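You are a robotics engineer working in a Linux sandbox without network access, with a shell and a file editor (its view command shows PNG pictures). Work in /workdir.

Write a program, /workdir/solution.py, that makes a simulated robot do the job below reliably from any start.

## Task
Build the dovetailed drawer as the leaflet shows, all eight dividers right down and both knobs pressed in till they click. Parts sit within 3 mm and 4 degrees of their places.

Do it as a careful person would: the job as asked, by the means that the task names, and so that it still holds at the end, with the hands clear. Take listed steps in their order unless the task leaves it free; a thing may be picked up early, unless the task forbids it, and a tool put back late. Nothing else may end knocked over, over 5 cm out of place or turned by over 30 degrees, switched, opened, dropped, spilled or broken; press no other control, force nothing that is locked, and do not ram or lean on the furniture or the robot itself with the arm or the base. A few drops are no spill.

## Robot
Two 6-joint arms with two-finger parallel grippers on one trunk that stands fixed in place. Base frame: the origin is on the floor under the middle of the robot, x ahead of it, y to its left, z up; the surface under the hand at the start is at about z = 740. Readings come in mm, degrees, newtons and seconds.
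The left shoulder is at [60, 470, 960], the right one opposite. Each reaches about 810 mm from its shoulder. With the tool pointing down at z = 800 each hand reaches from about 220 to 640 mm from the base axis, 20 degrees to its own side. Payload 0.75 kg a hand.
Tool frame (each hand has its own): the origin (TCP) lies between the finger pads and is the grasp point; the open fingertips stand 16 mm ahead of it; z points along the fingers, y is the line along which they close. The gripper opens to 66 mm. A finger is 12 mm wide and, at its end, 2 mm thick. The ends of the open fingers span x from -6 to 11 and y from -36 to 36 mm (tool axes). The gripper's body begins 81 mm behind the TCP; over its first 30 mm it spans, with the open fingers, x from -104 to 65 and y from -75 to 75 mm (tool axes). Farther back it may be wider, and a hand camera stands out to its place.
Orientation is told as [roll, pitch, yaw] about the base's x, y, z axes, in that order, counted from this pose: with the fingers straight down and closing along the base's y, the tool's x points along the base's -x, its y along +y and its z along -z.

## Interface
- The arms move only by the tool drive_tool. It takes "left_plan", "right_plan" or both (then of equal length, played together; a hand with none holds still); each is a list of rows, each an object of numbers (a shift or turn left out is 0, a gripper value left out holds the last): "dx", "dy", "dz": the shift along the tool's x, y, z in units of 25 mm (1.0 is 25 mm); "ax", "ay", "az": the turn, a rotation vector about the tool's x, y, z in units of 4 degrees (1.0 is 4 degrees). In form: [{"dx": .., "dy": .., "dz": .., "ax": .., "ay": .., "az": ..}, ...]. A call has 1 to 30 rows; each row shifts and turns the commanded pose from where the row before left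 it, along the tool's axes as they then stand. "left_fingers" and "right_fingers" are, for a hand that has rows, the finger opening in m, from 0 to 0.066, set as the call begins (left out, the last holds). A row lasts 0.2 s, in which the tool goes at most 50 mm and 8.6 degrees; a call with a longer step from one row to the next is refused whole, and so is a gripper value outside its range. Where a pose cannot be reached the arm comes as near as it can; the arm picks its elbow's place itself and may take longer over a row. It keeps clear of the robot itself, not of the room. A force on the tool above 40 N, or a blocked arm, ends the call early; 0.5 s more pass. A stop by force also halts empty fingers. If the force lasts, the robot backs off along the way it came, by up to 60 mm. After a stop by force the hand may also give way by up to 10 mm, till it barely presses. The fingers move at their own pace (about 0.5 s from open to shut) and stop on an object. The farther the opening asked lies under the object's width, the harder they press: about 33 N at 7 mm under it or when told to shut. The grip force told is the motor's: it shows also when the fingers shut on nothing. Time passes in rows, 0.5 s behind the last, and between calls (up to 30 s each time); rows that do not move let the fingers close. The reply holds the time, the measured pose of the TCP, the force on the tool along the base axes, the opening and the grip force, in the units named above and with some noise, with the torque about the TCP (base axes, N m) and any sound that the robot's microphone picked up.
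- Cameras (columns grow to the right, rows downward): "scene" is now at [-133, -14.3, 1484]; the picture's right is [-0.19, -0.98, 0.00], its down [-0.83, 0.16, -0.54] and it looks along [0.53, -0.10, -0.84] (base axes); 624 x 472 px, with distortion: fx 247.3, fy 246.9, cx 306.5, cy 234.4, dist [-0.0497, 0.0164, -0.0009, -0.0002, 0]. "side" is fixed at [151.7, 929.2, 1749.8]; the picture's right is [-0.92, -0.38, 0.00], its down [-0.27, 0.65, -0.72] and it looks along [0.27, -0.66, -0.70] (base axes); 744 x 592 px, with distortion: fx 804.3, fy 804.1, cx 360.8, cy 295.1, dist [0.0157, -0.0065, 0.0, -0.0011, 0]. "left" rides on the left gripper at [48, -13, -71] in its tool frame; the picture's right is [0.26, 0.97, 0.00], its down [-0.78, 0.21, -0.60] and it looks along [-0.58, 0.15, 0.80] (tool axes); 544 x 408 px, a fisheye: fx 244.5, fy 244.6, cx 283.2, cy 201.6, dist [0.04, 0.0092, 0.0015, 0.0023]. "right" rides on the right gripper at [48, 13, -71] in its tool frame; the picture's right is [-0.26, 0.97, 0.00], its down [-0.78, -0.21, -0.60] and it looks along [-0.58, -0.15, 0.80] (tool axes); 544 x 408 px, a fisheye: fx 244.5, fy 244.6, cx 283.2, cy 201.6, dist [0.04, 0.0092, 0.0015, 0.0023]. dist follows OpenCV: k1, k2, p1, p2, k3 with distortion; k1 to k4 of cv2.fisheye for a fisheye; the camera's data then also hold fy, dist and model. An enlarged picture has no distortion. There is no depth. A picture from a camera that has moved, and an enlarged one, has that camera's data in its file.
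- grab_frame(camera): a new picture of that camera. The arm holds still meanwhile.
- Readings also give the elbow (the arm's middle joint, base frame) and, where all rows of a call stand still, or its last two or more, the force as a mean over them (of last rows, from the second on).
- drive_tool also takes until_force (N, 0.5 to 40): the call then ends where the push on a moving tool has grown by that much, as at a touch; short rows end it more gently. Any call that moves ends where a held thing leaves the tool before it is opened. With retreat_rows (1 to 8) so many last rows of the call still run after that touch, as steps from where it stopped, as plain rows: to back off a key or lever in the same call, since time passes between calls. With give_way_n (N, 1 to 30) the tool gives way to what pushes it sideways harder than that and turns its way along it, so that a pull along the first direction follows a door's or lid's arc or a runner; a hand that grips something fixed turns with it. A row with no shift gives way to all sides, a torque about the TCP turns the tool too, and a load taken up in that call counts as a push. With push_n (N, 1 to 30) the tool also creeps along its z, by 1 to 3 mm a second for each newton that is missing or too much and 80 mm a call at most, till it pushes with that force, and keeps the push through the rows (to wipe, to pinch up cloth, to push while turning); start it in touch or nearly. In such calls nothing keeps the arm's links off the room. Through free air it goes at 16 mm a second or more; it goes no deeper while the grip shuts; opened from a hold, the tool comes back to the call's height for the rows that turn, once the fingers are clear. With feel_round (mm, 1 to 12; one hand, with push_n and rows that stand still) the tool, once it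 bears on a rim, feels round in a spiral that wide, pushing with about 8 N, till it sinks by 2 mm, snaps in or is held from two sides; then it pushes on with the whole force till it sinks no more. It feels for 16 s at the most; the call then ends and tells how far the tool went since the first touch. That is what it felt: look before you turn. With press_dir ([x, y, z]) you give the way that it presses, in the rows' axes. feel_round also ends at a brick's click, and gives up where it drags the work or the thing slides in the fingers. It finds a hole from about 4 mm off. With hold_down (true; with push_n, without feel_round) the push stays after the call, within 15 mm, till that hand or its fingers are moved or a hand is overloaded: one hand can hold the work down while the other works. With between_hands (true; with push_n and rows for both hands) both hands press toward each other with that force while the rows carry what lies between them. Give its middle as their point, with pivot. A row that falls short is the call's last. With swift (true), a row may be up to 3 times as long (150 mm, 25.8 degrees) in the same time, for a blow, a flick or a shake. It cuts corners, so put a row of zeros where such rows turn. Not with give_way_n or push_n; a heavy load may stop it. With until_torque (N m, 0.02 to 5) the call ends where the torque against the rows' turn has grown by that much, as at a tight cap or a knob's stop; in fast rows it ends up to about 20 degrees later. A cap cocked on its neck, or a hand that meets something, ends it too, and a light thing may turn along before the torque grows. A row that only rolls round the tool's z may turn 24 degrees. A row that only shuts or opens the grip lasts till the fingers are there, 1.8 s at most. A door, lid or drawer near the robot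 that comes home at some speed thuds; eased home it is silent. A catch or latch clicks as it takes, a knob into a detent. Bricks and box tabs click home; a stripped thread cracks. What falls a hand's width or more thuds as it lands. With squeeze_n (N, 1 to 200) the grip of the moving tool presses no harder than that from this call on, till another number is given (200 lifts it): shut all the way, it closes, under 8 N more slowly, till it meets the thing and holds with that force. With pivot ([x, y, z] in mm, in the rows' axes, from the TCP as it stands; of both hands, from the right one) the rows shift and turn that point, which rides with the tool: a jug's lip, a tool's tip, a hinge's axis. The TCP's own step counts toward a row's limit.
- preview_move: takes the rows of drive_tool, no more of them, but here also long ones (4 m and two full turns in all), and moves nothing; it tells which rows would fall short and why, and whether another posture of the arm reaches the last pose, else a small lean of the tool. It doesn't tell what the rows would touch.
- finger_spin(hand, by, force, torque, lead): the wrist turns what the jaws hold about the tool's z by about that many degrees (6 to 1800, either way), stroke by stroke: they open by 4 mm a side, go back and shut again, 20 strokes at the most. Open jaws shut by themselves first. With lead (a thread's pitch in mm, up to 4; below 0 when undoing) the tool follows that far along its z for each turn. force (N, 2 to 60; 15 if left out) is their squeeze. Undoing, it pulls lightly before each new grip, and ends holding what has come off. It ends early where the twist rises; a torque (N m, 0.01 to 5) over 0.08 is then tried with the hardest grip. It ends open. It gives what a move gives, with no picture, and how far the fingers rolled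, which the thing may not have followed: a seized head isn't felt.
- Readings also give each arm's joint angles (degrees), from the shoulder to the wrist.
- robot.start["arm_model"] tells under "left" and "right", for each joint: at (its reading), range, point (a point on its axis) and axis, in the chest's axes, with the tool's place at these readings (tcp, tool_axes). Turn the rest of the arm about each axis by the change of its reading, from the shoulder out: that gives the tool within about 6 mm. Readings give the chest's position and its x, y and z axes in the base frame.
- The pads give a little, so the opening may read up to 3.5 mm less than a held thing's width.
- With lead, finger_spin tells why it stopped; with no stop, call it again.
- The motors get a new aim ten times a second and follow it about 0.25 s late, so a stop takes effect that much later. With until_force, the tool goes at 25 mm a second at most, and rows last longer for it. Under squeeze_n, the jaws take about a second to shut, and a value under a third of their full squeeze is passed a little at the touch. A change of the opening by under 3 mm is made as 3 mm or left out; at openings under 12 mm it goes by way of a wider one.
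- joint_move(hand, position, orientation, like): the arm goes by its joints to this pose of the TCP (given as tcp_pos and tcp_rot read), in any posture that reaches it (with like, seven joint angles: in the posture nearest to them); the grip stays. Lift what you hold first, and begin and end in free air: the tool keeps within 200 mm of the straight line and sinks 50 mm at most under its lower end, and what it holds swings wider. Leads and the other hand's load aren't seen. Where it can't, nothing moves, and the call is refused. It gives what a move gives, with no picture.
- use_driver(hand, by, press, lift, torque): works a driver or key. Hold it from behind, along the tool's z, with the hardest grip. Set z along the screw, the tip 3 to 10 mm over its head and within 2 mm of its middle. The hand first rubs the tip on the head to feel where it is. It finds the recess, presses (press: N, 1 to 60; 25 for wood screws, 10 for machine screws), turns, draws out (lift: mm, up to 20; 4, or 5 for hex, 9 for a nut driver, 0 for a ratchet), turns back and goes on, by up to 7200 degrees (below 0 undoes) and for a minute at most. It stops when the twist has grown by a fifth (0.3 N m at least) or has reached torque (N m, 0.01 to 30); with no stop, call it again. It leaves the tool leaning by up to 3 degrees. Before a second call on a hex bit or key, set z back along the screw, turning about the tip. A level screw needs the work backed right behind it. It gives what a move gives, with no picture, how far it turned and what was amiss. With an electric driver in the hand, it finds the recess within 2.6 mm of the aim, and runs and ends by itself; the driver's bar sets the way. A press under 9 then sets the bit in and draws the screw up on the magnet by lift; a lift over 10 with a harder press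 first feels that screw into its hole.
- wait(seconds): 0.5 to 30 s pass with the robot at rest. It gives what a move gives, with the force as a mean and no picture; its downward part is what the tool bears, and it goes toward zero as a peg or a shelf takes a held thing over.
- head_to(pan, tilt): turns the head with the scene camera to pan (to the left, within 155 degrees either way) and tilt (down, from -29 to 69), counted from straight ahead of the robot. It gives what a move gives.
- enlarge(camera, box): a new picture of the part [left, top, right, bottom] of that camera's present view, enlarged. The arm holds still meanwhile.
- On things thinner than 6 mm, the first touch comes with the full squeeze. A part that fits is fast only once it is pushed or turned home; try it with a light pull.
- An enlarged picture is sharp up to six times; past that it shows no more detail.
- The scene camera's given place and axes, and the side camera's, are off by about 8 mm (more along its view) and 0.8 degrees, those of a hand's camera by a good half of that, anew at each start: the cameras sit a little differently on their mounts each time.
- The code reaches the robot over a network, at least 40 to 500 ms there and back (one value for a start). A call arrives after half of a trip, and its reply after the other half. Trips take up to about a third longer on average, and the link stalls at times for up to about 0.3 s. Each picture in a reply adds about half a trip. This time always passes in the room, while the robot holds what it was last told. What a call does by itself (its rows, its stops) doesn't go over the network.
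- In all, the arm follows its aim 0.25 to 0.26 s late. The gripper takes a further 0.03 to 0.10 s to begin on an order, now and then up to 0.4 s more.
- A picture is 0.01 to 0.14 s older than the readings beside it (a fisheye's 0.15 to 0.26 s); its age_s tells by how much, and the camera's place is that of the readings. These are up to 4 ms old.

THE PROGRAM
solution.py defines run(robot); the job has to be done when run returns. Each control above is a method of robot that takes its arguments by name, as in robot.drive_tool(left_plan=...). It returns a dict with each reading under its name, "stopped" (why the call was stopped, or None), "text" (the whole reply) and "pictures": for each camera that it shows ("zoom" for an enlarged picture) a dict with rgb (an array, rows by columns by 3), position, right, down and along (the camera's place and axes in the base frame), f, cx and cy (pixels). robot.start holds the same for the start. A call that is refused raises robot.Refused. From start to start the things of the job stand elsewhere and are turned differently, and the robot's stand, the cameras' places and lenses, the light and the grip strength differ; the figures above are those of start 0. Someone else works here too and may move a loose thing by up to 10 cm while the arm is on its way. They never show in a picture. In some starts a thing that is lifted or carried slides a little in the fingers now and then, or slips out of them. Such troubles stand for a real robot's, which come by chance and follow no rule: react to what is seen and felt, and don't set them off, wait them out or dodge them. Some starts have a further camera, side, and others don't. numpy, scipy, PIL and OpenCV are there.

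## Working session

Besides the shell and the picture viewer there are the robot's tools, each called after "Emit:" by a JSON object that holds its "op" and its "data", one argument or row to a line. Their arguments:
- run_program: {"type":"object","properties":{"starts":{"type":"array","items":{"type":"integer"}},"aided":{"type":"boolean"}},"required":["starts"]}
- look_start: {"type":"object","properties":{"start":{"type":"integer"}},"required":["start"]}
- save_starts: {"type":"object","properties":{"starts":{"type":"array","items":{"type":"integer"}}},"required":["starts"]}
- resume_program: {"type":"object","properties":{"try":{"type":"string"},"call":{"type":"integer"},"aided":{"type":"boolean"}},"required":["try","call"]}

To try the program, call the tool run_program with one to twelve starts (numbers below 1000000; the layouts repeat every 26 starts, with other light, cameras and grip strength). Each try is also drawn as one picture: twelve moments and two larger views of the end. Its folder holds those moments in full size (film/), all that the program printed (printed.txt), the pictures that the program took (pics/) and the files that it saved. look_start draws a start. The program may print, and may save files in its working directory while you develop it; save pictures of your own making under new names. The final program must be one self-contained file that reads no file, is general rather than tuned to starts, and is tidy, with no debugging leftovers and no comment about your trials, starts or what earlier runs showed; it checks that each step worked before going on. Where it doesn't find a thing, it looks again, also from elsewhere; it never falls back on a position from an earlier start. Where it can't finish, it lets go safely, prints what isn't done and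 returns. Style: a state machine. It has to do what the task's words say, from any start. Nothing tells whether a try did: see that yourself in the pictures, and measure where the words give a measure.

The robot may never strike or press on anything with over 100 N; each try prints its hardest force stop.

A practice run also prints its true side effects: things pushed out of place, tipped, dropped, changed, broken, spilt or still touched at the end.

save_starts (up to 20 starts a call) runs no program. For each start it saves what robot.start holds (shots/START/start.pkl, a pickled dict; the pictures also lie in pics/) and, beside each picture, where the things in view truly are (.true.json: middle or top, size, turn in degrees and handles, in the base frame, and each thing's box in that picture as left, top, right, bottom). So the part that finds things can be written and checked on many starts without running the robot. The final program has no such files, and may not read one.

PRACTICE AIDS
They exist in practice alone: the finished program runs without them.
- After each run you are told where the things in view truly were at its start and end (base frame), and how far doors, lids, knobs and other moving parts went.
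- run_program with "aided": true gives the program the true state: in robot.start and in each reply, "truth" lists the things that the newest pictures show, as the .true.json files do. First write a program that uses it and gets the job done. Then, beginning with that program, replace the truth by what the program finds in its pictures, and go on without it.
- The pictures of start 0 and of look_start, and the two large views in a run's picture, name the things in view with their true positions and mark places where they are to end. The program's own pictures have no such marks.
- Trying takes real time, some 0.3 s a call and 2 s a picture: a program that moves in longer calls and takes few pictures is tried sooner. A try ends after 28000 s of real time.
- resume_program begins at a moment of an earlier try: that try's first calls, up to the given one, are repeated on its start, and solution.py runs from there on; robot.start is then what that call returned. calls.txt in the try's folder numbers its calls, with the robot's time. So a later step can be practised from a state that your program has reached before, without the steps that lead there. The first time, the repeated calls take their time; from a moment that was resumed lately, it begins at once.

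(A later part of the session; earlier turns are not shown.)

```bash
cd /workdir; cat dev/i_build.py
```

```text
# ---------------------------------------------------------------- the job

class Job:
    """A seat in the drawer, given in the bottom's frame, and the part that is to go there."""

    def __init__(self, name, kind, place):
        self.name, self.kind, self.place = name, kind, place
        self.part = self.grasp = self.origin = None
        self.flip = np.eye(4)
        self.troubles = self.misses = self.mends = self.stopovers = 0


def leaflet():
    """The seats in the leaflet's order. The face goes to the robot's right."""
    quarter, front = np.pi / 2, SHOULDER + THICKNESS["face"]
    return ([Job("the far side", "side", flat(SIDE_AT, 0, 0, quarter)),
             Job("the near side", "side", flat(-SIDE_AT, 0, 0, -quarter)),
             Job("the back", "back", flat(0, SHOULDER + THICKNESS["back"] / 2, 0, np.pi)),
             Job("the face", "face", flat(0, -SHOULDER - THICKNESS["face"] / 2, 0))]
            + [Job(f"knob {k + 1}", "knob", flat(x, -front, HOLE_HEIGHT, quarter)) for k, x in enumerate((HOLE_AT, -HOLE_AT))]
            + [Job(f"long divider {k + 1}", "long", flat(0, y, FLOOR)) for k, y in enumerate(LONG_AT)]
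            + [Job(f"short divider {k + 1}", "short", flat(x, 0, FLOOR, quarter)) for k, x in enumerate(SHORT_AT[::-1])])


class Builder:
    """The state machine: each state does a step, checks it, and returns the next state."""

    MOST_TROUBLES, MOST_MENDS, MOST_DRAGS, MOST_STOPOVERS = 12, 4, 12, 4

    def __init__(self, robot):
        self.rig = Rig(robot)
        self.bench = Bench(self.rig)
        self.jobs, self.done, self.doubtful, self.arm, self.drags = leaflet(), [], [], None, 0
        self.calibrated = self.sited = self.inspected = False

    def step(self, state):
        try:
            return state()
        except (Trouble, ValueError, ArithmeticError, LookupError, cv2.error) as trouble:
            print(f"{self.job.name}: {trouble}")
            self.job.troubles += 1
            self.job.misses = self.job.misses + 1 if isinstance(trouble, Missing) else 0
            if state == self.give_up:
                return None
            return self.recover if self.job.troubles <= self.MOST_TROUBLES else self.give_up

    # ---- helpers

    @property
    def job(self):
        return self.jobs[0] if self.jobs else self.done[-1]

    @property
    def seat(self):
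        return self.bench.seat(self.job.kind, self.job.place) @ self.job.flip

    @property
    def lead(self):
        return self.job.grasp.lead

    def use(self, arm):
        """Sends the other arm out of the way."""
        for other in self.rig.arms:
            if other is not arm and not other.held:
                other.withdraw()
        self.arm = arm
        return arm

    def plan(self, part, job, arms=None, obstacles=()):
        points = edge_points(self.bench.bodies + list(obstacles), part)
        return Grasp.plan(arms or self.rig.arms, part, self.bench.seat(job.kind, job.place), points, job.stopovers)

    def before_grasp(self, distance):
        """The hand comes straight down on a part that stands, and along its fingers on a stray."""
        T = self.job.part.T @ self.job.grasp.hold
        return T @ pose(-EZ * distance) if self.job.part in self.bench.strays else lifted(T, distance)

    def tool_for(self, shift=(0, 0, 0), pitch=0.0):
        """The tool's pose at which the held part lies at its seat, shifted and pitched in the seat's axes."""
        return self.seat @ pose(shift, turn(EY * pitch)) @ inverse(self.arm.grip)

    def offset(self):
        """Where the part lies from its seat, in the seat's axes."""
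        T = inverse(self.seat) @ self.job.part.T
        return np.r_[T[:3, 3], turn_of(T)]

    def end_heights(self):
        """How high the part's two ends stand over its seat."""
        half = min(self.job.part.solid.high[0], SIDE_AT)
        return carry(inverse(self.seat) @ self.job.part.T, [(-half, 0, 0), (half, 0, 0)])[:, 2]

    def on_tails(self):
        """Whether the part is a board that has taken both tails; lifting it then would lift the drawer."""
        return (self.job.kind in ("back", "face") and np.linalg.norm(self.offset()[:2]) < 8
                and self.end_heights().max() < WALL - 4)

    def at_seat(self):
        """Whether the part is at its seat, or some of the way down to it."""
        offset = self.offset()
        return (np.linalg.norm(offset[:2]) < 14 and np.linalg.norm(offset[3:]) < 10 * DEG
                and abs(offset[2]) < self.job.part.solid.high[2] - 4)

    def move(self, shift, step=2.0, learning=0.0):
        """Moves the held part to a place near its seat; gives where it has got to."""
        self.arm.line(self.tool_for(shift), step, learning=learning)
        return self.offset()

    def home_in(self, via, shift, tolerance=0.5):
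        self.arm.home_in(self.tool_for(via), self.tool_for(shift), tolerance)

    def look(self):
        """Looks at the held part and the drawer; gives where the part lies from its seat."""
        self.bench.look(self.arm, [self.job.part] + self.bench.built)
        return self.offset()

    def lower(self, heights, across=0.0):
        """Slides the held part down in stages, and wiggles it where it does not follow."""
        for height in heights:
            wiggle = ((0, 0), (0, 1.5), (0, -1.5), (2, 0), (-2, 0), (0, 0))
            if all(self.move((x, across + y, height), 4)[2] > max(height, 0) + 5 for x, y in wiggle):
                raise Trouble("it sticks on the way down")

    def approach(self, body, holds, opening):
        """Takes an empty hand over the easiest of these tool poses, which are in the body's axes; gives it."""
        points = edge_points(self.bench.bodies, body)

        def cost(arm, hold):
            room = clearance(body.T @ hold, [opening], points)[0]
            return arm.strain(body.T @ hold, 60) + slant(hold) + (max(0, 3 - room) / 2) ** 2 + 3 * (arm is not self.arm)

        arm, hold = min(((arm, hold) for arm in self.rig.arms for hold in holds), key=lambda option: cost(*option))
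        self.use(arm).travel(arm.overhead(body.T @ hold), opening)
        arm.jump(arm.planned)
        self.bench.look(arm, self.bench.built, need=[body])
        return hold

    def drag(self, part, start, end, force):
        """The shut fingers press on a part at one point, and draw it to another."""
        reach = {arm: max(np.linalg.norm((p - arm.chain.shoulder)[:2]) for p in (start, end)) for arm in self.rig.arms}
        arm = self.use(min(reach, key=lambda arm: reach[arm] - 25 * (arm is self.arm)))
        outward = np.arctan2(*((start + end) / 2 - arm.chain.shoulder)[1::-1])
        touch = inverse(part.T) @ pose(start, pointing_out(outward, reach[arm])) @ pose(-EZ * TIP)
        arm.travel(arm.overhead(part.T @ touch), opening=0)
        self.bench.look(arm, [part])
        arm.line(lifted(part.T @ touch, 12))
        arm.line(lifted(part.T @ touch, 3), 5, learning=0)
        arm.send([arm.aim] * 4, push_n=force)
        shares = np.linspace(0, 1, int(np.linalg.norm(end - start) / 8) + 3)[1:]
        arm.send([pose((end - start) * share) @ arm.aim for share in np.r_[shares, 1]], push_n=force)
        arm.back_off(EZ * 100)

    # ---- making ready

    def begin(self):
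        for arm in self.rig.arms:
            arm.jump(arm.rest)
        return self.survey

    def survey(self):
        for arm in self.rig.arms:
            arm.withdraw()
        last = self.bench.bottom.T
        self.bench.survey()
        if len(self.bench.built) == 1 and apart(last, self.bench.bottom.T)[0] > 15:
            self.sited = False
        if self.arm and self.arm.held:
            return self.bring if self.sited else self.stop_over
        return self.choose if self.calibrated else self.calibrate

    def calibrate(self):
        """Each hand looks over the parts from two places; then all that the head has seen is tied to the arms."""
        for arm in self.rig.arms:
            x, y, _ = self.bench.bottom.T[:3, 3]
            for back, aside, height, yaw in ((150, 170, 190, -10), (110, 110, 130, -35)):
                place = flat(max(x - back, 310), y + arm.side * aside, TABLE + height, arm.side * yaw * DEG)
                self.use(arm).travel(place @ pose(axes=DOWN), 66)
                self.bench.look(arm)
        self.bench.anchor()
        self.calibrated = True
        return self.slide_bottom

    def slide_bottom(self):
        bottom, drag = self.bench.bottom, Sliding(self.bench).plan()
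        if drag is None or self.drags >= self.MOST_DRAGS:
            bottom.T, self.sited = flat(*bottom.T[:3, 3], wrap(yaw_of(bottom.T), np.pi)), True
            return self.choose
        self.drags += 1
        start, end, expected = drag
        self.drag(bottom, start, end, 12)
        bottom.T = expected
        self.bench.locate([bottom], 60)
        return self.slide_bottom

    # ---- fetching a part

    def choose(self):
        job, bench = self.job, self.bench
        if bench.lost:
            return self.search
        if not self.sited:
            return self.slide_bottom
        if not self.jobs:
            return self.inspect
        if job.part in bench.built:
            return self.revisit
        loose = [part for part in bench.bodies if part.kind == job.kind and part not in bench.built]
        strays = [part for part in loose if part in bench.strays]
        for part in strays:
            if not self.plan(part, job).cramped:
                return self.plan_grasp([part])
        if len(strays) == len(loose) and job.kind != "knob" and abs(strays[0].T[2, 1]) > 0.9:
            job.part = strays[0]
            return self.draw_clear
        return self.plan_grasp([part for part in loose if part not in strays] or strays)

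    def draw_clear(self):
        """A part lies too close to something for the fingers to get round it: it is drawn to where there is room."""
        part, bench = self.job.part, self.bench
        others = [body for body in bench.bodies if body is not part]
        room = Room([body for body in others if body.corners()[:, 2].max() > part.centre()[2]])
        rim = carry(part.T, box(np.linspace(-1, 1, 25) * part.solid.high[0], [0], (0, part.solid.high[2]))) @ (1, 1j, 0)
        shifts = np.outer((20, 35, 50, 70), np.exp(1j * np.arange(16) * np.pi / 8)).ravel()
        ways = rim + shifts[:, None, None] * np.linspace(0, 1, 6)[:, None]
        reach = np.min([abs(rim.mean() + shifts - complex(*arm.chain.shoulder[:2])) for arm in self.rig.arms], axis=0)
        costs = (room.lack(ways[:, -1], 25).mean(1) + (room.lack(ways, 2) - room.lack(rim, 2)).max((1, 2))
                 + (240 - ways.real.min((1, 2))).clip(0) + (reach - 560).clip(0) / 15 + abs(shifts) / 30)
        shift = shifts[costs.argmin()]
        start, shift = part.centre() + EZ * THICKNESS[part.kind] / 2, np.array([shift.real, shift.imag, 0])
        self.job.troubles += 1
        self.drag(part, start, start + shift, 8)
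        part.T = pose(shift) @ part.T
        bench.lose(part)
        return self.search if self.job.troubles <= self.MOST_TROUBLES else self.give_up

    def plan_grasp(self, parts):
        """Takes the part that is easiest to bring; of two, it also minds which is left for the next seat."""
        grasps = [self.plan(part, self.job) for part in parts]
        costs = np.array([1.1 * grasp.cost for grasp in grasps])
        if len(parts) == 2:
            costs += [self.plan(part, self.jobs[1]).cost for part in parts[::-1]]
        self.job.grasp, self.job.part = grasps[costs.argmin()], parts[costs.argmin()]
        if self.job.grasp.arm is None:
            raise Missing("no hand can take it")
        return self.reach

    def reach(self):
        part, grasp = self.job.part, self.job.grasp
        arm, stray = self.use(grasp.arm), part in self.bench.strays
        arm.travel(arm.overhead(self.before_grasp(70 * stray)), grasp.opening)
        arm.jump(arm.planned)
        doubts = {part: leeway(5, 3) if arm.other.held else leeway(2, 1.5)} if stray else {}
        self.bench.look(arm, self.bench.group_of(part), doubts, [part])
        return self.take

    def take(self):
        arm, job, part, bench = self.arm, self.job, self.job.part, self.bench
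        if part in bench.strays:
            distance, doubt = 32, leeway(1.5, 0.7)
        else:
            distance = part.corners()[:, 2].max() + 6 - arm.lowest(self.before_grasp(0))
            doubt = leeway(np.array([1.5, 0.5, 0]), np.array([0, 0, 0.3]))
        arm.line(self.before_grasp(distance), 10)
        bench.look(arm, doubts={part: doubt}, need=bench.group_of(part))
        arm.home_in(self.before_grasp(7), self.before_grasp(job.troubles % 3), 1.4, 3)
        if (arm.pose - arm.planned)[2, 3] > 7:
            raise Missing("the fingers don't come down round it")
        arm.set_fingers(0)
        if not arm.grips(part):
            raise Missing("the fingers have missed it")
        bench.take_out(part)
        arm.held, arm.grip, job.misses = part, inverse(job.grasp.hold), 0
        if arm.other.held:
            arm.other.held = None
            arm.other.set_fingers(66)
            arm.other.line(arm.other.planned @ pose(-EZ * 50), 5)
        else:
            job.origin = part.T
        if self.on_tails():
            return self.lower_board
        self.use(arm)
        self.lift_out()
        bench.look(arm)
        return self.bring

    def lift_out(self):
        """Lifts the held part; a side or a knob at its seat is first drawn back."""
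        arm, outward = self.arm, dict(side=-EY, knob=-EX).get(self.job.kind)
        if outward is not None and np.linalg.norm(self.offset()[:3]) < 14:
            arm.line(pose(self.seat[:3, :3] @ outward * 16) @ arm.pose, 3, learning=0)
        arm.line(arm.overhead(arm.pose), 10, learning=0)

    def bring(self):
        arm, job = self.use(self.arm), self.job
        job.grasp, job.flip = Grasp(arm, job.part, inverse(arm.grip)), np.eye(4)
        if not job.grasp.from_top:
            return self.hand_over
        limit = Grasp.STOPOVER * (1.3 + job.stopovers)
        if job.grasp.plan_seating(self.seat, edge_points(self.bench.bodies, job.part), limit) >= limit:
            return self.stop_over
        job.flip = job.grasp.flip
        shift = dict(side=-20 * EY, knob=-30 * EX, back=-10 * EY, face=-10 * EY).get(job.kind, np.zeros(3))
        arm.travel(arm.overhead(self.tool_for(shift)))
        self.look()
        return dict(side=self.stand_side, back=self.start_board, face=self.start_board, knob=self.start_knob,
                    long=self.start_divider, short=self.start_divider)[job.kind]

    def hand_over(self):
        """A part that was taken by its edges or its foot is held out, so that the other hand can take its top."""
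        giver, taker, part = self.arm, self.arm.other, self.job.part

        def cost(T):
            given, taken = T @ inverse(giver.grip), [T @ flat(0, 0, WALL, yaw) @ pose(axes=DOWN) for yaw in (0, np.pi)]
            return (giver.strain(given) + min(map(taker.strain, taken)) + (slant(given) ** 2 + slant(taken[0]) ** 2) / 10
< truncated lines 316-402 >
....5)
        corners = carry(inverse(self.seat) @ self.bench.bottom.T, box((-115, 115), (-SHOULDER, SHOULDER), [0]))
        gap = corners[:, 1].min() - self.job.part.solid.high[1]
        across = self.move((0, min(0, gap) - 3.5 - self.job.troubles % 3, 17), 1)[1] + 1.2
        self.move((0, across, 17), 1)
        self.lower((6, -2), across)
        self.move((0, 3, -1), 1)
        self.look()
        if self.end_heights().max() > 3:
            raise Trouble("it is not down")
        return self.release

    def divider_ends(self):
        """How far a divider's leading and trailing ends are from their places: along, aside, and over the rim."""
        ends = np.outer((1, -1), EX) * self.lead * self.job.part.solid.high[0]
        T = inverse(self.seat) @ self.job.part.T
        heights = carry(T, ends)[:, 2] - RIM
        return np.c_[(carry(T, ends - np.outer(heights, EZ)) - ends)[:, :2] * (self.lead, 1), heights]

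    def tilted(self, along, heights, sways=(0, 0)):
        """The tool's pose that puts a divider's ends there; the wrist alone sways, as the big joints would stick."""
        end = self.lead * self.job.part.solid.high[0]
        T = pose((end + along * self.lead, 0, RIM)) @ pose(axes=turn(EY * np.diff(heights) / (2 * end)))
        T = T @ pose((-end, 0, heights[0])) @ inverse(self.arm.grip)
        wrist, yaw = T[:3, 3] - self.arm.chain.palm * T[:3, 2], (sways[0] - sways[1]) / (2 * end)
        return self.seat @ about(wrist, ((sways[0] - yaw * (end - wrist[0])) / (wrist[2] - RIM), 0, yaw)) @ T

    def start_divider(self):
        """The leading end comes down inside the drawer, and is wiped along the wall till it snaps into its groove."""
        arm, heights, aside = self.arm, np.array([-7, 12]), -2.5
        arm.line(self.tilted(-14, heights + 14), 6)
        self.look()
        arm.home_in(self.tilted(-14, heights + 4, [aside] * 2), self.tilted(-5.5, heights, [aside] * 2), 1.2)
        arm.line(self.tilted(0, heights, [aside] * 2), 1.0, learning=0)
        for goal in (3, -4.5, 4.5):
            for _ in range(2):
                if (goal - self.divider_ends()[0, 1]) * np.sign(goal) > 0.8:
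                    aside = np.clip(aside + goal - self.divider_ends()[0, 1], -9, 9)
                    arm.line(self.tilted(0.6, heights, [aside] * 2), 1.0, learning=0)
            arm.line(self.tilted(0.6, heights, [self.divider_ends()[0, 1] - np.sign(goal)] * 2), 1.0, learning=0)
            self.look()
            along, aside, height = self.divider_ends()[0]
            if height > -2:
                break
            if along > -1.5 and abs(aside) < 0.4 * abs(goal):
                return self.level_divider
        raise Trouble("its end does not find the groove")

    def level_divider(self):
        """The trailing end sways while it comes down on the rim, and so finds its groove too."""
        for sway in (2.5, 3.5):
            along = 0.5
            for k, height in enumerate((5, 2, -1, -4, -7, -10)):
                self.arm.line(self.tilted(along, (-10, height), (0, sway * (-1) ** k)), 1.0, learning=0)
                along -= np.clip(self.divider_ends()[0, 0], -1.5, 0)
            self.arm.line(self.tilted(0, (-12, -12)), 1.0, learning=0)
            self.look()
            _, asides, heights = self.divider_ends().T
            if heights.max() < -3.5 and abs(asides[1]) < 2:
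                return self.lower_divider
        raise Trouble("one end stands on the rim")

    def lower_divider(self):
        drop = self.job.grasp.drop
        self.lower((20, drop) if drop else (20, 8, -3))
        self.look()
        if self.end_heights().max() > 8 + drop:
            raise Trouble("it is not down")
        return self.release

    def start_knob(self):
        self.move((-22, 0, 5), 10, 0.3)
        for _ in range(2):
            self.look()
            self.home_in((-21, 0, 2), (-13, 0, 0))
        self.move((0, 0, 0), 1.5)
        offset = self.look()
        if offset[0] < -5 or np.hypot(*offset[1:3]) > 2:
            raise Trouble("the peg has missed the hole")
        return self.release

    def release(self):
        arm, job = self.arm, self.job
        arm.set_fingers(job.grasp.release)
        arm.held = None
        self.join()
        arm.line(arm.overhead(arm.pose), 10)
        return self.check

    def join(self):
        self.job.part.place, self.job.mends = self.job.place @ self.job.flip, 0
        self.bench.built.append(self.job.part)

    # ---- checking it, and pushing it home

    def revisit(self):
        """Takes a hand back over a part that is in the drawer."""
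        if apart(self.arm.pose, self.seat)[0] > 170:
            self.approach(self.job.part, leanings((0, 0, WALL)), self.arm.opening)
        return self.check

    def check(self):
        job, part, bench = self.job, self.job.part, self.bench
        if job.kind == "side":
            part.T, doubt = flat(*part.T[:2, 3], TABLE, yaw_of(part.T)), leeway(np.array([1.5, 3, 0]), np.array([0, 0, 1]))
        elif job.kind == "knob":
            doubt = leeway(np.array([5, 0.5, 0.5]), 1)
        else:
            doubt = leeway(np.array([1, 1, 3 + 0.6 * abs(self.offset()[2])]), np.array([0, 1.5, 0.4]))
        bench.look(self.arm, bench.built, {part: doubt}, [part])
        mend, job.misses = self.mend_for(), 0
        if mend and mend != self.retake and job.mends < self.MOST_MENDS:
            job.mends += 1
            return mend
        if mend and not self.inspected:
            return self.retake
        if mend:
            self.doubtful.append(job)
        bench.confirm(part)
        self.done.append(self.jobs.pop(0))
        return self.choose

    def mend_for(self):
        """The state that brings a part home from where it lies; None if it is home."""
        kind, (along, across, height, _, _, yaw) = self.job.kind, self.offset()
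        if kind == "side":
            if abs(along) > 5:
                return self.retake
            if abs(yaw) > 0.5 * DEG and across > -3.5:
                return self.slide_side
            return self.push_wall if across < -1.5 - 0.3 * self.job.mends else None
        if kind == "knob":
            return self.retake if along < -9 or np.hypot(across, height) > 3 else self.pinch_knob if along < -0.7 else None
        highest = self.end_heights().max()
        if highest > 2 + 0.5 * self.job.mends:
            return self.press_down if highest < self.job.part.solid.high[2] - 4 else self.retake
        return self.push_wall if kind == "face" and self.job.mends == 0 and self.bench.slack() > 2.3 else None

    def push_wall(self):
        """One fingertip pushes low on the outside, while the other stays clear of what is inside.

        The trunk leaves no room to push on the near side, so the bottom is pushed into it from the far side."""
        part, bench, (along, across) = self.job.part, self.bench, self.offset()[:2]
        wall, height, roll = (bench.built[1], 8, 9) if part.kind == "side" else (part, 28, 32)
        outside = wall.solid.low[1]
        hold = self.approach(wall, leanings((0, outside - 7, height), roll, 33), 66)
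        arm, start = self.arm, wall.T @ hold
        arm.line(lifted(start, 12), 10, learning=0.7)
        arm.line(start, 4)
        arm.line(pose(wall.T[:3, 1] * (13 - across)) @ start, 1.5, learning=0)
        pushed = (arm.pose[:3, 3] - start[:3, 3]) @ wall.T[:3, 1] - 7
        arm.line(pose(-wall.T[:3, 1] * 12) @ arm.planned, 3, learning=0)
        arm.line(arm.overhead(arm.planned), 10)
        put(bench.built, pose(wall.T[:3, 1] * max(0, pushed + across * (wall is part))) @ bench.bottom.T)
        part.T = self.seat @ pose(EX * along)
        return self.check

    def slide_side(self):
        """A corner of the tongue stands on the root of a tail: the side is drawn along till the corner drops in."""
        side, way = self.job.part, -np.sign(self.offset()[5])
        opening = THICKNESS["side"] + 16
        hold = self.approach(side, [hold for hold, _ in Grasp.holds(side)], opening)
        arm = self.arm
        arm.line(lifted(side.T @ hold, 12), 10, learning=0.7)
        arm.line(side.T @ hold, 4)
        arm.set_fingers(0)
        gripped, distance = arm.pose, max(0, -way * self.offset()[0]) + 1.2
        for extra in (0, 1, 2):
            arm.line(side.T @ pose(((distance + extra) * way, 0, -1)) @ hold, 0.8, learning=0)
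            if (arm.pose - gripped)[:3, 3] @ side.T[:3, 0] * way > distance - 0.8:
                break
        arm.set_fingers(opening)
        arm.line(arm.overhead(arm.planned), 10)
        side.T = side.T @ pose(-EX * self.offset()[0])
        return self.push_wall

    def pinch_knob(self):
        """One finger goes inside the face and one behind the knob, so that the drawer isn't pushed along."""
        knob = self.job.part
        middle = (THICKNESS["face"] - self.offset()[0] + knob.solid.low[0]) / 2 + 1
        knob.T = self.seat @ pose(EX * self.offset()[0])
        hold = self.approach(knob, [flat(middle, 0, 0, np.pi / 2) @ T for T in leanings((0, 0, -6))], 66)
        self.arm.line(knob.T @ hold, 6)
        self.arm.set_fingers(0, 6)
        self.arm.set_fingers(66)
        self.arm.line(self.arm.overhead(self.arm.planned), 10)
        knob.T = self.seat
        return self.check

    def press_down(self):
        """The shut fingers press on the higher end, or near the middle."""
        part, (first, second) = self.job.part, self.end_heights()
        along = 19.5 if abs(first - second) < 3 else np.sign(second - first) * (58 if part.kind == "short" else 98)
        top = (along, 0, part.solid.high[2])
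        hold = self.approach(part, [flat(*top, np.pi / 2) @ T for T in leanings((0, 0, 0))] + leanings(top), 0)
        self.arm.line(lifted(part.T @ hold, 10), 10, learning=0.7)
        self.arm.line(lifted(part.T @ hold, 2), 3, learning=0)
        self.arm.send([self.arm.aim] * 15, push_n=15)
        self.arm.back_off(EZ * 90)
        part.T = between(part.T, self.seat, 0.7)
        return self.check

    def retake(self):
        print(f"{self.job.name}: it is not at its seat")
        self.job.troubles += 1
        return self.plan_grasp([self.job.part]) if self.job.troubles <= self.MOST_TROUBLES else self.give_up

    # ---- ending, and getting out of trouble

    def inspect(self):
        """Checks the boards, knobs and dividers once more, now that all are in; the face comes last."""
        if self.inspected:
            return self.finish
        self.inspected, self.jobs, self.done = True, self.done[:3:-1] + self.done[2:4], self.done[:2]
        for job in self.jobs:
            job.mends = 0
        return self.choose

    def finish(self):
        self.use(None)
        print("Not sure to be home: " + ", ".join(job.name for job in self.doubtful) if self.doubtful else "The drawer is built.")
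        return None

    def recover(self):
        """Takes the hand, with what it holds, out of the work the way it came; then tries again."""
        arm, job, bench = self.arm, self.job, self.bench
        if arm is None:
            return self.survey
        for holder in self.rig.arms:
            if holder.held and not holder.grips(holder.held):
                bench.lose(holder.held)
                holder.held = None
        if arm.held and self.on_tails():
            return self.lower_board if job.troubles % 3 else self.release
        if arm.held:
            self.lift_out()
        else:
            if arm.opening > 3 and arm.squeeze > 5:
                arm.set_fingers(arm.opening + 12)
            if job.part in bench.strays:
                arm.line(arm.pose @ pose(-EZ * 40), 6, learning=0)
            arm.line(arm.overhead(arm.pose), 6, learning=0)
        arm.jump(arm.planned)
        if arm.other.held:
            bench.take_out(job.part)
            arm = self.use(arm.other)
        if not arm.held and job.misses > 1 and job.part not in bench.confirmed | {None}:
            job.misses = 0
            bench.lose(job.part)
        return self.bring if arm.held and job.troubles % 3 else self.survey

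    def search(self):
        """Finds a part that has fallen: roughly with the head, then with a hand too, each time from another side."""
        job, bench, part = self.job, self.bench, self.bench.lost[0]
        self.use(None)
        last, reach = part.T, 60 + 30 * job.troubles
        likely = [last] + [job.origin] * (part is job.part and job.origin is not None)
        head = bench.zoom_round(part, reach)
        if Fallen([head], part, bench.bodies, reach, bench.table_rim).find(likely) > 0.5:
            likely, reach = likely + [part.T], 30
        else:
            part.T = last
        arm = self.use(min(self.rig.arms, key=lambda arm: np.linalg.norm(part.centre() - arm.chain.shoulder)))
        outward = np.arctan2(*(part.centre() - arm.chain.shoulder)[1::-1]) + (25, 0, -25)[job.troubles % 3] * DEG
        back = pose(np.array([0.6, 0, -0.5]) * part.solid.high[0] - 110 * EZ)
        looks = [arm.overhead(flat(*part.centre(), outward) @ pose(axes=turn(EY * tilt * DEG) @ DOWN) @ back) for tilt in range(-50, 31, 10)]
        arm.travel(min(looks, key=lambda T: arm.strain(T) + slant(T) + max(0, 280 - T[0, 3])), 66)
        hand = bench.look(arm).views[0]
        if Fallen([hand, head], part, bench.bodies, reach, bench.table_rim).find(likely) < 0.48:
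            part.T = last
            raise Trouble(f"the fallen {part.kind} is not to be seen")
        if part.kind == "knob":
            along = part.T[:3, 0]
            across = unit(np.cross(EZ + 0.1 * unit(arm.chain.shoulder - part.centre()) * (along[2] > 0.7), along))
            part.T = pose(part.T[:3, 3], np.c_[along, across, np.cross(along, across)])
        elif part.kind in BOARDS and abs(part.T[2, 2]) < 0.8:
            lie_right_way([hand, head], part, bench.bodies)
        elif part.kind in BOARDS:
            part.T = part.T @ about(part.solid.middle, EY * np.pi * (part.T[2, 2] < 0))
            face_right_way([hand, head], part)
        bench.add_stray(part)
        if part is job.part and self.at_seat():
            bench.take_out(part)
            self.join()
        return self.choose

    def give_up(self):
        """Lets go of what a hand holds, at a free place or where it was taken, and takes the hands away."""
        print("Not done: " + ", ".join(job.name for job in self.jobs))
        for arm in self.rig.arms:
            if arm.held and arm.grips(arm.held):
                self.use(arm)
                if self.on_tails():
                    self.release()
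                else:
                    self.lift_out()
                    self.set_down(next(self.places_to_stand(), self.job.origin))
            arm.held = None
        self.use(None)
        return None


def run(robot):
    builder = Builder(robot)
    state = builder.begin
    while state:
        state = builder.step(state)
```

```bash
cd /workdir; sed -n 310,405p dev/i_build.py
```

```text
        """A part that was taken by its edges or its foot is held out, so that the other hand can take its top."""
        giver, taker, part = self.arm, self.arm.other, self.job.part

        def cost(T):
            given, taken = T @ inverse(giver.grip), [T @ flat(0, 0, WALL, yaw) @ pose(axes=DOWN) for yaw in (0, np.pi)]
            return (giver.strain(given) + min(map(taker.strain, taken)) + (slant(given) ** 2 + slant(taken[0]) ** 2) / 10
                    + 10 * given[1, 2] * giver.side)

        shown = min((flat(410, 0, TABLE + 190, yaw) @ pose(axes=turn(EX * roll * DEG)) @ pose(-part.solid.middle)
                     for yaw in (0, np.pi) for roll in range(-90, 91, 15)), key=cost)
        giver.travel(shown @ inverse(giver.grip))
        self.bench.look(giver)
        self.job.grasp = self.plan(part, self.job, [taker], giver.fingers(giver.pose, BLADES, "finger"))
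        if self.job.grasp.arm is None:
            raise Trouble("the other hand can't take it")
        self.bench.add_stray(part)
        return self.reach

    def stop_over(self):
        """The hold does not serve at the seat: the part is stood at a free place, and taken anew."""
        part, options = self.job.part, []
        for place in self.places_to_stand():
            others = edge_points(self.bench.bodies, part)
            options.append((Grasp.plan(self.rig.arms, Body(part.kind, place), self.seat, others, 0).cost, place))
            if options[-1][0] < 15 or len(options) == 40:
                break
        self.job.stopovers += 1
        if not options or self.job.stopovers > self.MOST_STOPOVERS:
            raise Trouble("it can't be brought to its seat")
        self.set_down(min(options, key=lambda option: option[0])[1])
        return self.choose

    def places_to_stand(self):
        arm, points = self.arm, edge_points(self.bench.bodies, self.arm.held)
        grasp = Grasp(arm, arm.held, inverse(arm.grip))
        return (place for place in self.bench.free_places(arm.held)
                if arm.strain(place @ grasp.hold, 50) < 10 and grasp.room(place, points)[0] < 5)

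    def set_down(self, place):
        arm, part = self.arm, self.arm.held
        arm.travel(lifted(place @ inverse(arm.grip), 22))
        self.bench.look(arm)
        arm.home_in(lifted(place @ inverse(arm.grip), 12), lifted(place @ inverse(arm.grip), 5), 0.8)
        arm.line(lifted(place @ inverse(arm.grip), -2), 1.5, learning=0)
        arm.set_fingers(min(66, arm.opening + 16))
        arm.held, part.T = None, pose(np.r_[part.T[:2, 3], place[2, 3]], place[:3, :3])
        self.bench.add_stray(part)
        arm.line(arm.overhead(arm.pose), 6)

    # ---- fitting it

    def stand_side(self):
        """Standing by itself, the side has its groove at just the tongue's height."""
        self.move((0, -16, 9), 10, 0.3)
        self.look()
        self.home_in((0, -13, 8), (0, -9, 3), 0.7)
        aim = 0
        for _ in range(4):
            along, _, height = self.move((aim, -8, -2), 1.5)[:3]
            if height > 4:
                raise Trouble("it does not come down on the table")
            if abs(along) < 0.35:
                break
            aim -= 0.7 * along
        return self.release

    def start_board(self):
        along = (0, 1.5, -1.5)[self.job.troubles % 3]
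        self.move((along, -5, WALL + 10), 6, 0.3)
        self.look()
        self.home_in((along, -3.5, WALL + 10), (along, -0.6, WALL + 2.5))
        self.move((along, -0.2, WALL - 10), 1.5)
        self.look()
        return self.lower_board if self.on_tails() else self.catch_second_tail

    def catch_second_tail(self):
        """Where the sides stand a little too far apart, the board draws the one that it has caught to the other."""
        for along in (2, 4, -2):
            first, second = self.end_heights()
            if min(first, second) > WALL - 3:
                break
            toward = np.sign(second - first)
            for shift in (self.offset()[0], toward * along):
                self.arm.line(self.tool_for((shift, -0.2, WALL - 1), -toward * 7 / SIDE_AT), 1.0, learning=0)
            self.move((toward * along, -0.2, WALL - 10), 1.5)
            self.look()
            if self.on_tails():
                return self.lower_board
        raise Trouble("it stands on the tails")

    def lower_board(self):
        """On the way the board draws the sides out a little, as it would else catch on the bottom's edge."""
        self.lower([height for height in (36, 26) if height < self.offset()[2]] + [17], -0.5)
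        corners = carry(inverse(self.seat) @ self.bench.bottom.T, box((-115, 115), (-SHOULDER, SHOULDER), [0]))
        gap = corners[:, 1].min() - self.job.part.solid.high[1]
        across = self.move((0, min(0, gap) - 3.5 - self.job.troubles % 3, 17), 1)[1] + 1.2
```

```bash
cd /workdir; cat dev/e_find.py
```

```text
# ---------------------------------------------------------------- searching the table

class TopView:
    """Pictures laid flat on planes over the table, in which the outlines of upright boxes are searched."""

    CELL, WAYS, RIM = 2.0, 24, 90

    def __init__(self, views, low, high, table_rim=None):
        self.views, self.low = views, np.array(low, float)
        self.size = np.ceil((np.array(high) - low) / self.CELL).astype(int)
        cells = np.mgrid[-self.RIM:self.size[0] + self.RIM, -self.RIM:self.size[1] + self.RIM]
        self.grid, self.planes = cells.transpose(1, 2, 0) * self.CELL + low, {}
        angles = np.arange(self.WAYS) * 2 * np.pi / self.WAYS
        self.normals = np.c_[np.cos(angles), np.sin(angles)].astype(np.float32)
        self.turned_away = np.moveaxis((self.grid - views[0].camera.T[:2, 3]) @ self.normals.T > 0, 2, 0)
        self.table_rim = self.grey_patch() if table_rim is None else table_rim
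        self.on_table = self.filled([self.table_rim], self.low, self.size)

    def flatten(self, z):
        """The colours on a plane, how wooden they are, and where the pictures show them."""
        shape = self.grid.shape[:2]
        points = np.c_[self.grid.reshape(-1, 2), np.full(shape[0] * shape[1], z)]
        rgb, margin = np.zeros(shape + (3,), np.float32), np.zeros(shape)
        for view in self.views:
            uv = view.pixels(points).reshape(*shape, 2)
            room = np.minimum(uv, np.array([view.width, view.height]) - uv).min(2)
            rgb[room > margin] = view.colours(uv)[room > margin]
            margin = np.maximum(margin, room)
        warmth = cv2.blur(np.log((rgb[..., 0] + 15) / (rgb[..., 2] + 15)), (3, 3))
        table = np.percentile(warmth[margin > 0], 25) if margin.any() else 0
        return rgb, np.clip((warmth - np.float32(table) - 0.05) / 0.15, 0, 1), margin > 4

    def grey_patch(self):
        """The rim of the largest grey patch."""
        _, wood, seen = self.flatten(TABLE)
        inner = np.s_[self.RIM:-self.RIM, self.RIM:-self.RIM]
        grey = cv2.erode(((wood < 0.5) & seen)[inner].astype(np.uint8), np.ones((7, 7)))
        _, labels, stats, _ = cv2.connectedComponentsWithStats(grey)
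        if len(stats) < 2:
            raise Trouble("the table is not to be seen")
        points = self.grid[inner][labels == 1 + np.argmax(stats[1:, cv2.CC_STAT_AREA])]
        return points[ConvexHull(points).vertices]

    @classmethod
    def filled(cls, polygons, low, size):
        """A map of cells that is 1 inside these convex polygons."""
        out = np.zeros(size, np.uint8)
        for corners in polygons:
            cells = np.round((corners[:, :2] - low) / cls.CELL).astype(np.int32)
            cv2.fillConvexPoly(out, cv2.convexHull(cells[:, ::-1].copy()), 1)
        return out

    def plane(self, z):
        """How clearly wood ends at each cell, for each way that its edge may face."""
        if z not in self.planes:
            rgb, wood, seen = self.flatten(z)
            light = np.log(rgb.sum(2) + 60)
            out = np.zeros(self.turned_away.shape, np.float32)
            for weight, feature, size in ((170, woodness(rgb), 0.1), (85, light, 0.06)):
                slope = np.stack([cv2.Sobel(feature, cv2.CV_32F, i, 1 - i) / -4 for i in (0, 1)], axis=2)
                strength = (slope ** 2).sum(2)
                along = np.moveaxis(unit(slope) @ self.normals.T, 2, 0)
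                share = along * along if feature is light else np.maximum(along, 0) ** 2
                out += weight * strength / (strength + size ** 2) * (share * share) ** 2
            self.planes[z] = (out * cv2.dilate(wood, np.ones((15, 15))) * seen).astype(np.uint8)
        return self.planes[z]

    def search(self, members, count):
        """The likeliest poses of the first member; they may be half a turn off."""
        samples, layers = [], {}
        for body in members:
            if body.kind == "knob":
                continue
            (length, width), T = body.solid.high[:2], inverse(members[0].T) @ body.T
            foot, top = round(body.T[2, 3]), round(body.T[2, 3] + body.solid.top)
            if (foot, top) not in layers:
                layers[foot, top] = np.where(self.turned_away, self.plane(top), self.plane(foot))
            for k in range(4):
                out, along = (length, width) if k % 2 == 0 else (width, length)
                side = T @ flat(0, 0, 0, k * np.pi / 2)
                for s in np.linspace(-0.9, 0.9, int((8 + along / 8) / len(members) ** 0.6)):
                    samples.append((layers[foot, top], carry(side, (out, s * along, 0)), yaw_of(side)))
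        maps, points, ways = zip(*samples)
        best, best_yaw = np.zeros(self.size, np.uint16), np.zeros(self.size)
        for yaw in np.arange(0, np.pi, 1.2 * self.CELL / np.abs(points).max()):
            cells = np.round(carry(flat(0, 0, 0, yaw), points)[:, :2] / self.CELL).astype(int) + self.RIM
            facings = np.round((np.array(ways) + yaw) / (2 * np.pi) * self.WAYS).astype(int) % self.WAYS
            score = np.zeros(self.size, np.uint16)
            for layer, (i, j), facing in zip(maps, cells, facings):
                score += layer[facing, i:i + self.size[0], j:j + self.size[1]]
            best_yaw[score > best] = yaw
            best = np.maximum(best, score)
        best *= self.on_table
        peaks = np.argwhere((best == cv2.dilate(best, np.ones((11, 11)))) & (best > 0))
        peaks = peaks[np.argsort(-best[tuple(peaks.T)].astype(int))[:count]]
        return [flat(*(self.low + peak * self.CELL), members[0].T[2, 3], best_yaw[tuple(peak)]) for peak in peaks]


def put(members, T):
    """Moves bodies together, the first one to this pose."""
    motion = T @ inverse(members[0].T)
    for body in members:
        body.T = motion @ body.T


def overlap(body, others):
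    """Whether the body reaches into any of the others."""
    low, high = body.solid.low + 3, body.solid.high - 3
    points = carry(body.T, np.stack(np.meshgrid(*np.linspace(low, high, 9).T), -1).reshape(-1, 3))
    return any(other.solid.depth(carry(inverse(other.T), points)).min() < 0 for other in others)


def fit_either_way(views, members, others, distance=0.0, flips=(0, np.pi)):
    """Fits the members as they stand and turned end for end, and leaves them the better way; gives the support.

    The camera's distance from them may be in doubt by so many mm."""
    start, camera, results = members[0].T, views[0].camera, []
    for flip in flips:
        put(members, start @ flat(0, 0, 0, flip))
        fit, place = Fit(views, members, others), camera.T
        fit.slide(members, (12, 4), 2)
        fit.free([camera], np.eye(4), np.r_[unit(start[:3, 3] - place[:3, 3]) * distance, 0, 0, 0][:, None])
        support, points = fit.seek(1500, (5, 3, 2)).refine((2, 1.5, 1)).support()
        results.append(((support - 0.45) * points, support * points / (points + 30), members[0].T))
        camera.T = place
    _, support, best = max(results, key=lambda result: result[0])
    put(members, best)
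    return support


def find(top, members, others, count, distance=0.0, known=False, turnable=True):
    """Puts the members where the pictures bear them out best, clear of the others; gives the support.

    If their last place is known, they are looked for near it; if they are not turnable, they keep about their heading."""
    last, reach = members[0].T, 170 if known else np.inf
    results = [(0.0, last)]
    for guess in [last] * known + top.search(members, 60):
        put(members, guess)
        if len(results) <= count + known and apart(guess, last)[0] < reach and not overlap(members[0], others):
            flips = (0, np.pi) if turnable else [np.pi * (apart(guess, last)[1] > np.pi / 2)]
            support = fit_either_way(top.views, members, others, distance, flips)
            results.append((0.0 if overlap(members[0], others) else support, members[0].T))
            if guess is last and support > 0.55:
                reach = 75
    support, best = max(results, key=lambda result: result[0])
    put(members, best)
    return support


class Ground:
    """The height of the table, and of what is known to stand on it."""

    LOW, SIZE = np.array([100, -700]), (450, 700)

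    def __init__(self, bodies, table_rim):
        places = np.indices(self.SIZE).reshape(2, -1).T * TopView.CELL + self.LOW
        floor, eye, share = np.c_[places, np.full(len(places), TABLE)], 1e6 * EZ, np.ones(len(places))
        for body in bodies:
            under = TopView.filled([body.corners(2)], self.LOW, self.SIZE).ravel() > 0
            hits = body.solid.first_hit(carry(inverse(body.T), eye), carry(inverse(body.T), floor[under]))
            share[under] = np.minimum(share[under], hits)
        self.height = (eye[2] + share * (TABLE - eye[2])).reshape(self.SIZE)
        on_table = cv2.dilate(TopView.filled([table_rim], self.LOW, self.SIZE), np.ones((15, 15)))
        self.bearing = cv2.dilate(self.height * on_table, np.ones((7, 7)))

    @classmethod
    def cells(cls, points):
        cells = ((points[..., :2] - cls.LOW) / TopView.CELL).round().astype(int).clip(0, np.array(cls.SIZE) - 1)
        return cells[..., 0], cells[..., 1]


class Fallen:
    """Searches round a part's last place for it, however it lies. Guesses are rows of x, y, z, yaw, pitch and roll."""

    def __init__(self, views, part, others, reach, table_rim):
        self.views, self.part, self.others, self.reach = views, part, others, reach
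        self.dice, self.ground = np.random.default_rng(0), Ground(others, table_rim)
        self.use = np.argsort(part.solid.rank)[:500 if part.kind == "knob" else 160]
        self.points = part.solid.point[self.use] - part.solid.middle
        for view in views:
            view.overlook(others)

    def guesses(self, count):
        """Poses that touch the ground: most of them level, on a face, and heading about as the part last did."""
        dice, knob, quarter = self.dice, self.part.kind == "knob", np.pi / 2
        yaw = yaw_of(self.part.T) + dice.uniform(-1, 1, count) * (np.pi if knob else dice.choice((0.2, 0.7, quarter), count))
        pitch = dice.normal(size=count) * dice.choice((0, 0, 0.15), count) - quarter * knob * (dice.random(count) < 0.2)
        roll = quarter * (dice.integers(4, size=count) + dice.random(count) * (dice.random(count) < 0.4))
        place = self.part.centre()[:2] + dice.normal(size=(count, 2)) * dice.uniform(0.1, 0.6, (count, 1)) * self.reach
        points = self.points[:80] @ Rotation.from_euler("ZYX", np.c_[yaw, pitch, roll]).as_matrix().transpose(0, 2, 1)
        height = (self.ground.height[self.ground.cells(points[..., :2] + place[:, None])] - points[..., 2]).max(1)
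        return np.c_[place, height, yaw, pitch, roll]

    def resting(self, centres, axes):
        """1 for poses in which both halves of the part bear on something, and toward 0 for those that float or sink."""
        points = self.points[:160] @ axes.transpose(0, 2, 1) + centres[:, None]
        gaps = points[..., 2] - self.ground.bearing[self.ground.cells(points)]
        floating = np.max([gaps[:, way * self.points[:160, 0] > -16].min(1) for way in (-1, 1)], axis=0)
        return np.exp(-((np.maximum(floating, TABLE - points[..., 2].min(1)) - 4).clip(0) / 12) ** 2)

    def scores(self, guesses, tolerance):
        """How much of each guess's outline lies near edges of the pictures."""
        solid, axes = self.part.solid, Rotation.from_euler("ZYX", guesses[:, 3:]).as_matrix()
        normals, total = (solid.normal1[self.use], solid.normal2[self.use]), 0
        for view in self.views:
            eyes = np.einsum("ni,nij->nj", view.camera.T[:3, 3] - guesses[:, :3], axes)
            facing1, facing2 = (eyes @ normal.T > (normal * self.points).sum(1) for normal in normals)
            i, j = np.nonzero(facing1 != facing2)
            here, ahead, outside = (view.pixels(np.einsum("nij,nj->ni", axes[i], (self.points + step)[j]) + guesses[i, :3])
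                                    for step in (0, solid.along[self.use], sum(normals)))
            normal = (ahead - here)[:, ::-1] * (1, -1)
            normal *= np.sign((normal * (outside - here)).sum(1))[:, None]
            layer = np.round(np.arctan2(normal[:, 1], normal[:, 0]) / (2 * np.pi) * FACINGS).astype(int)
            u, v = (here + 0.5).clip(0, (view.width - 1, view.height - 1)).astype(int).T
            outline, darker, lighter = (view.edge_distances()[k, v, u] for k in (
                layer % FACINGS, layer % FACINGS + FACINGS, (layer + FACINGS // 2) % FACINGS + FACINGS))
            width = tolerance * view.focal[0] / np.linalg.norm(eyes, axis=1)[i]
            worth = np.maximum(1 - outline / width, 0.7 * (1 - np.minimum(darker, lighter) / width)).clip(0)
            total = total + np.bincount(i, worth, len(guesses)) / (np.bincount(i, minlength=len(guesses)) + 5)
        return total * self.resting(guesses[:, :3], axes)

    def candidates(self, count):
        """The best of many guesses climb, each by itself, to better poses near them."""
        guesses = np.array_split(self.guesses(int(8000 + 200 * self.reach)), 20)
        seeds = np.vstack([some[np.argsort(-self.scores(some, 8))[:4]] for some in guesses])
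        spread = np.r_[1, 1, 0.5, np.array([0.7, 0.5]) / self.part.solid.high[0], 0.04]
        for tolerance in (8, 6, 5, 4, 3, 2.5, 2, 2):
            steps = self.dice.normal(size=(len(seeds), 70, 6)) * self.dice.random((len(seeds), 70, 1)) * spread * tolerance
            steps[:, 0] = 0
            scores = self.scores((seeds[:, None] + steps).reshape(-1, 6), tolerance).reshape(len(seeds), -1)
            seeds = seeds + steps[np.arange(len(seeds)), scores.argmax(1)]
        return [pose(seed[:3], Rotation.from_euler("ZYX", seed[3:]).as_matrix()) @ pose(-self.part.solid.middle)
                for seed in seeds[np.argsort(-scores.max(1))[:count]]]

    def find(self, likely=()):
        """Puts the part where the pictures bear it out best; gives the support."""
        part, results = self.part, []
        over = about(part.solid.middle, (EZ if part.kind == "knob" else EX) * np.pi)
        for T in list(likely) + [T @ flip for T in self.candidates(8) for flip in (np.eye(4), over)]:
            part.T = T
            fit = Fit(self.views, [part], self.others)
            fit.free([part], T @ pose(part.solid.middle), leeway(np.array([6, 3, 3]), np.array([6, 2, 2])))
            support, points = fit.seek(1500, (5, 3, 2)).refine((2, 1.5, 1)).support()
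            support *= self.resting(part.centre()[None], part.T[None, :3, :3])[0] * (not overlap(part, self.others))
            results.append(((support - 0.3) * points, support * points / (points + 15), part.T))
        _, support, part.T = max(results, key=lambda result: result[0])
        return support / clarity(part)
```

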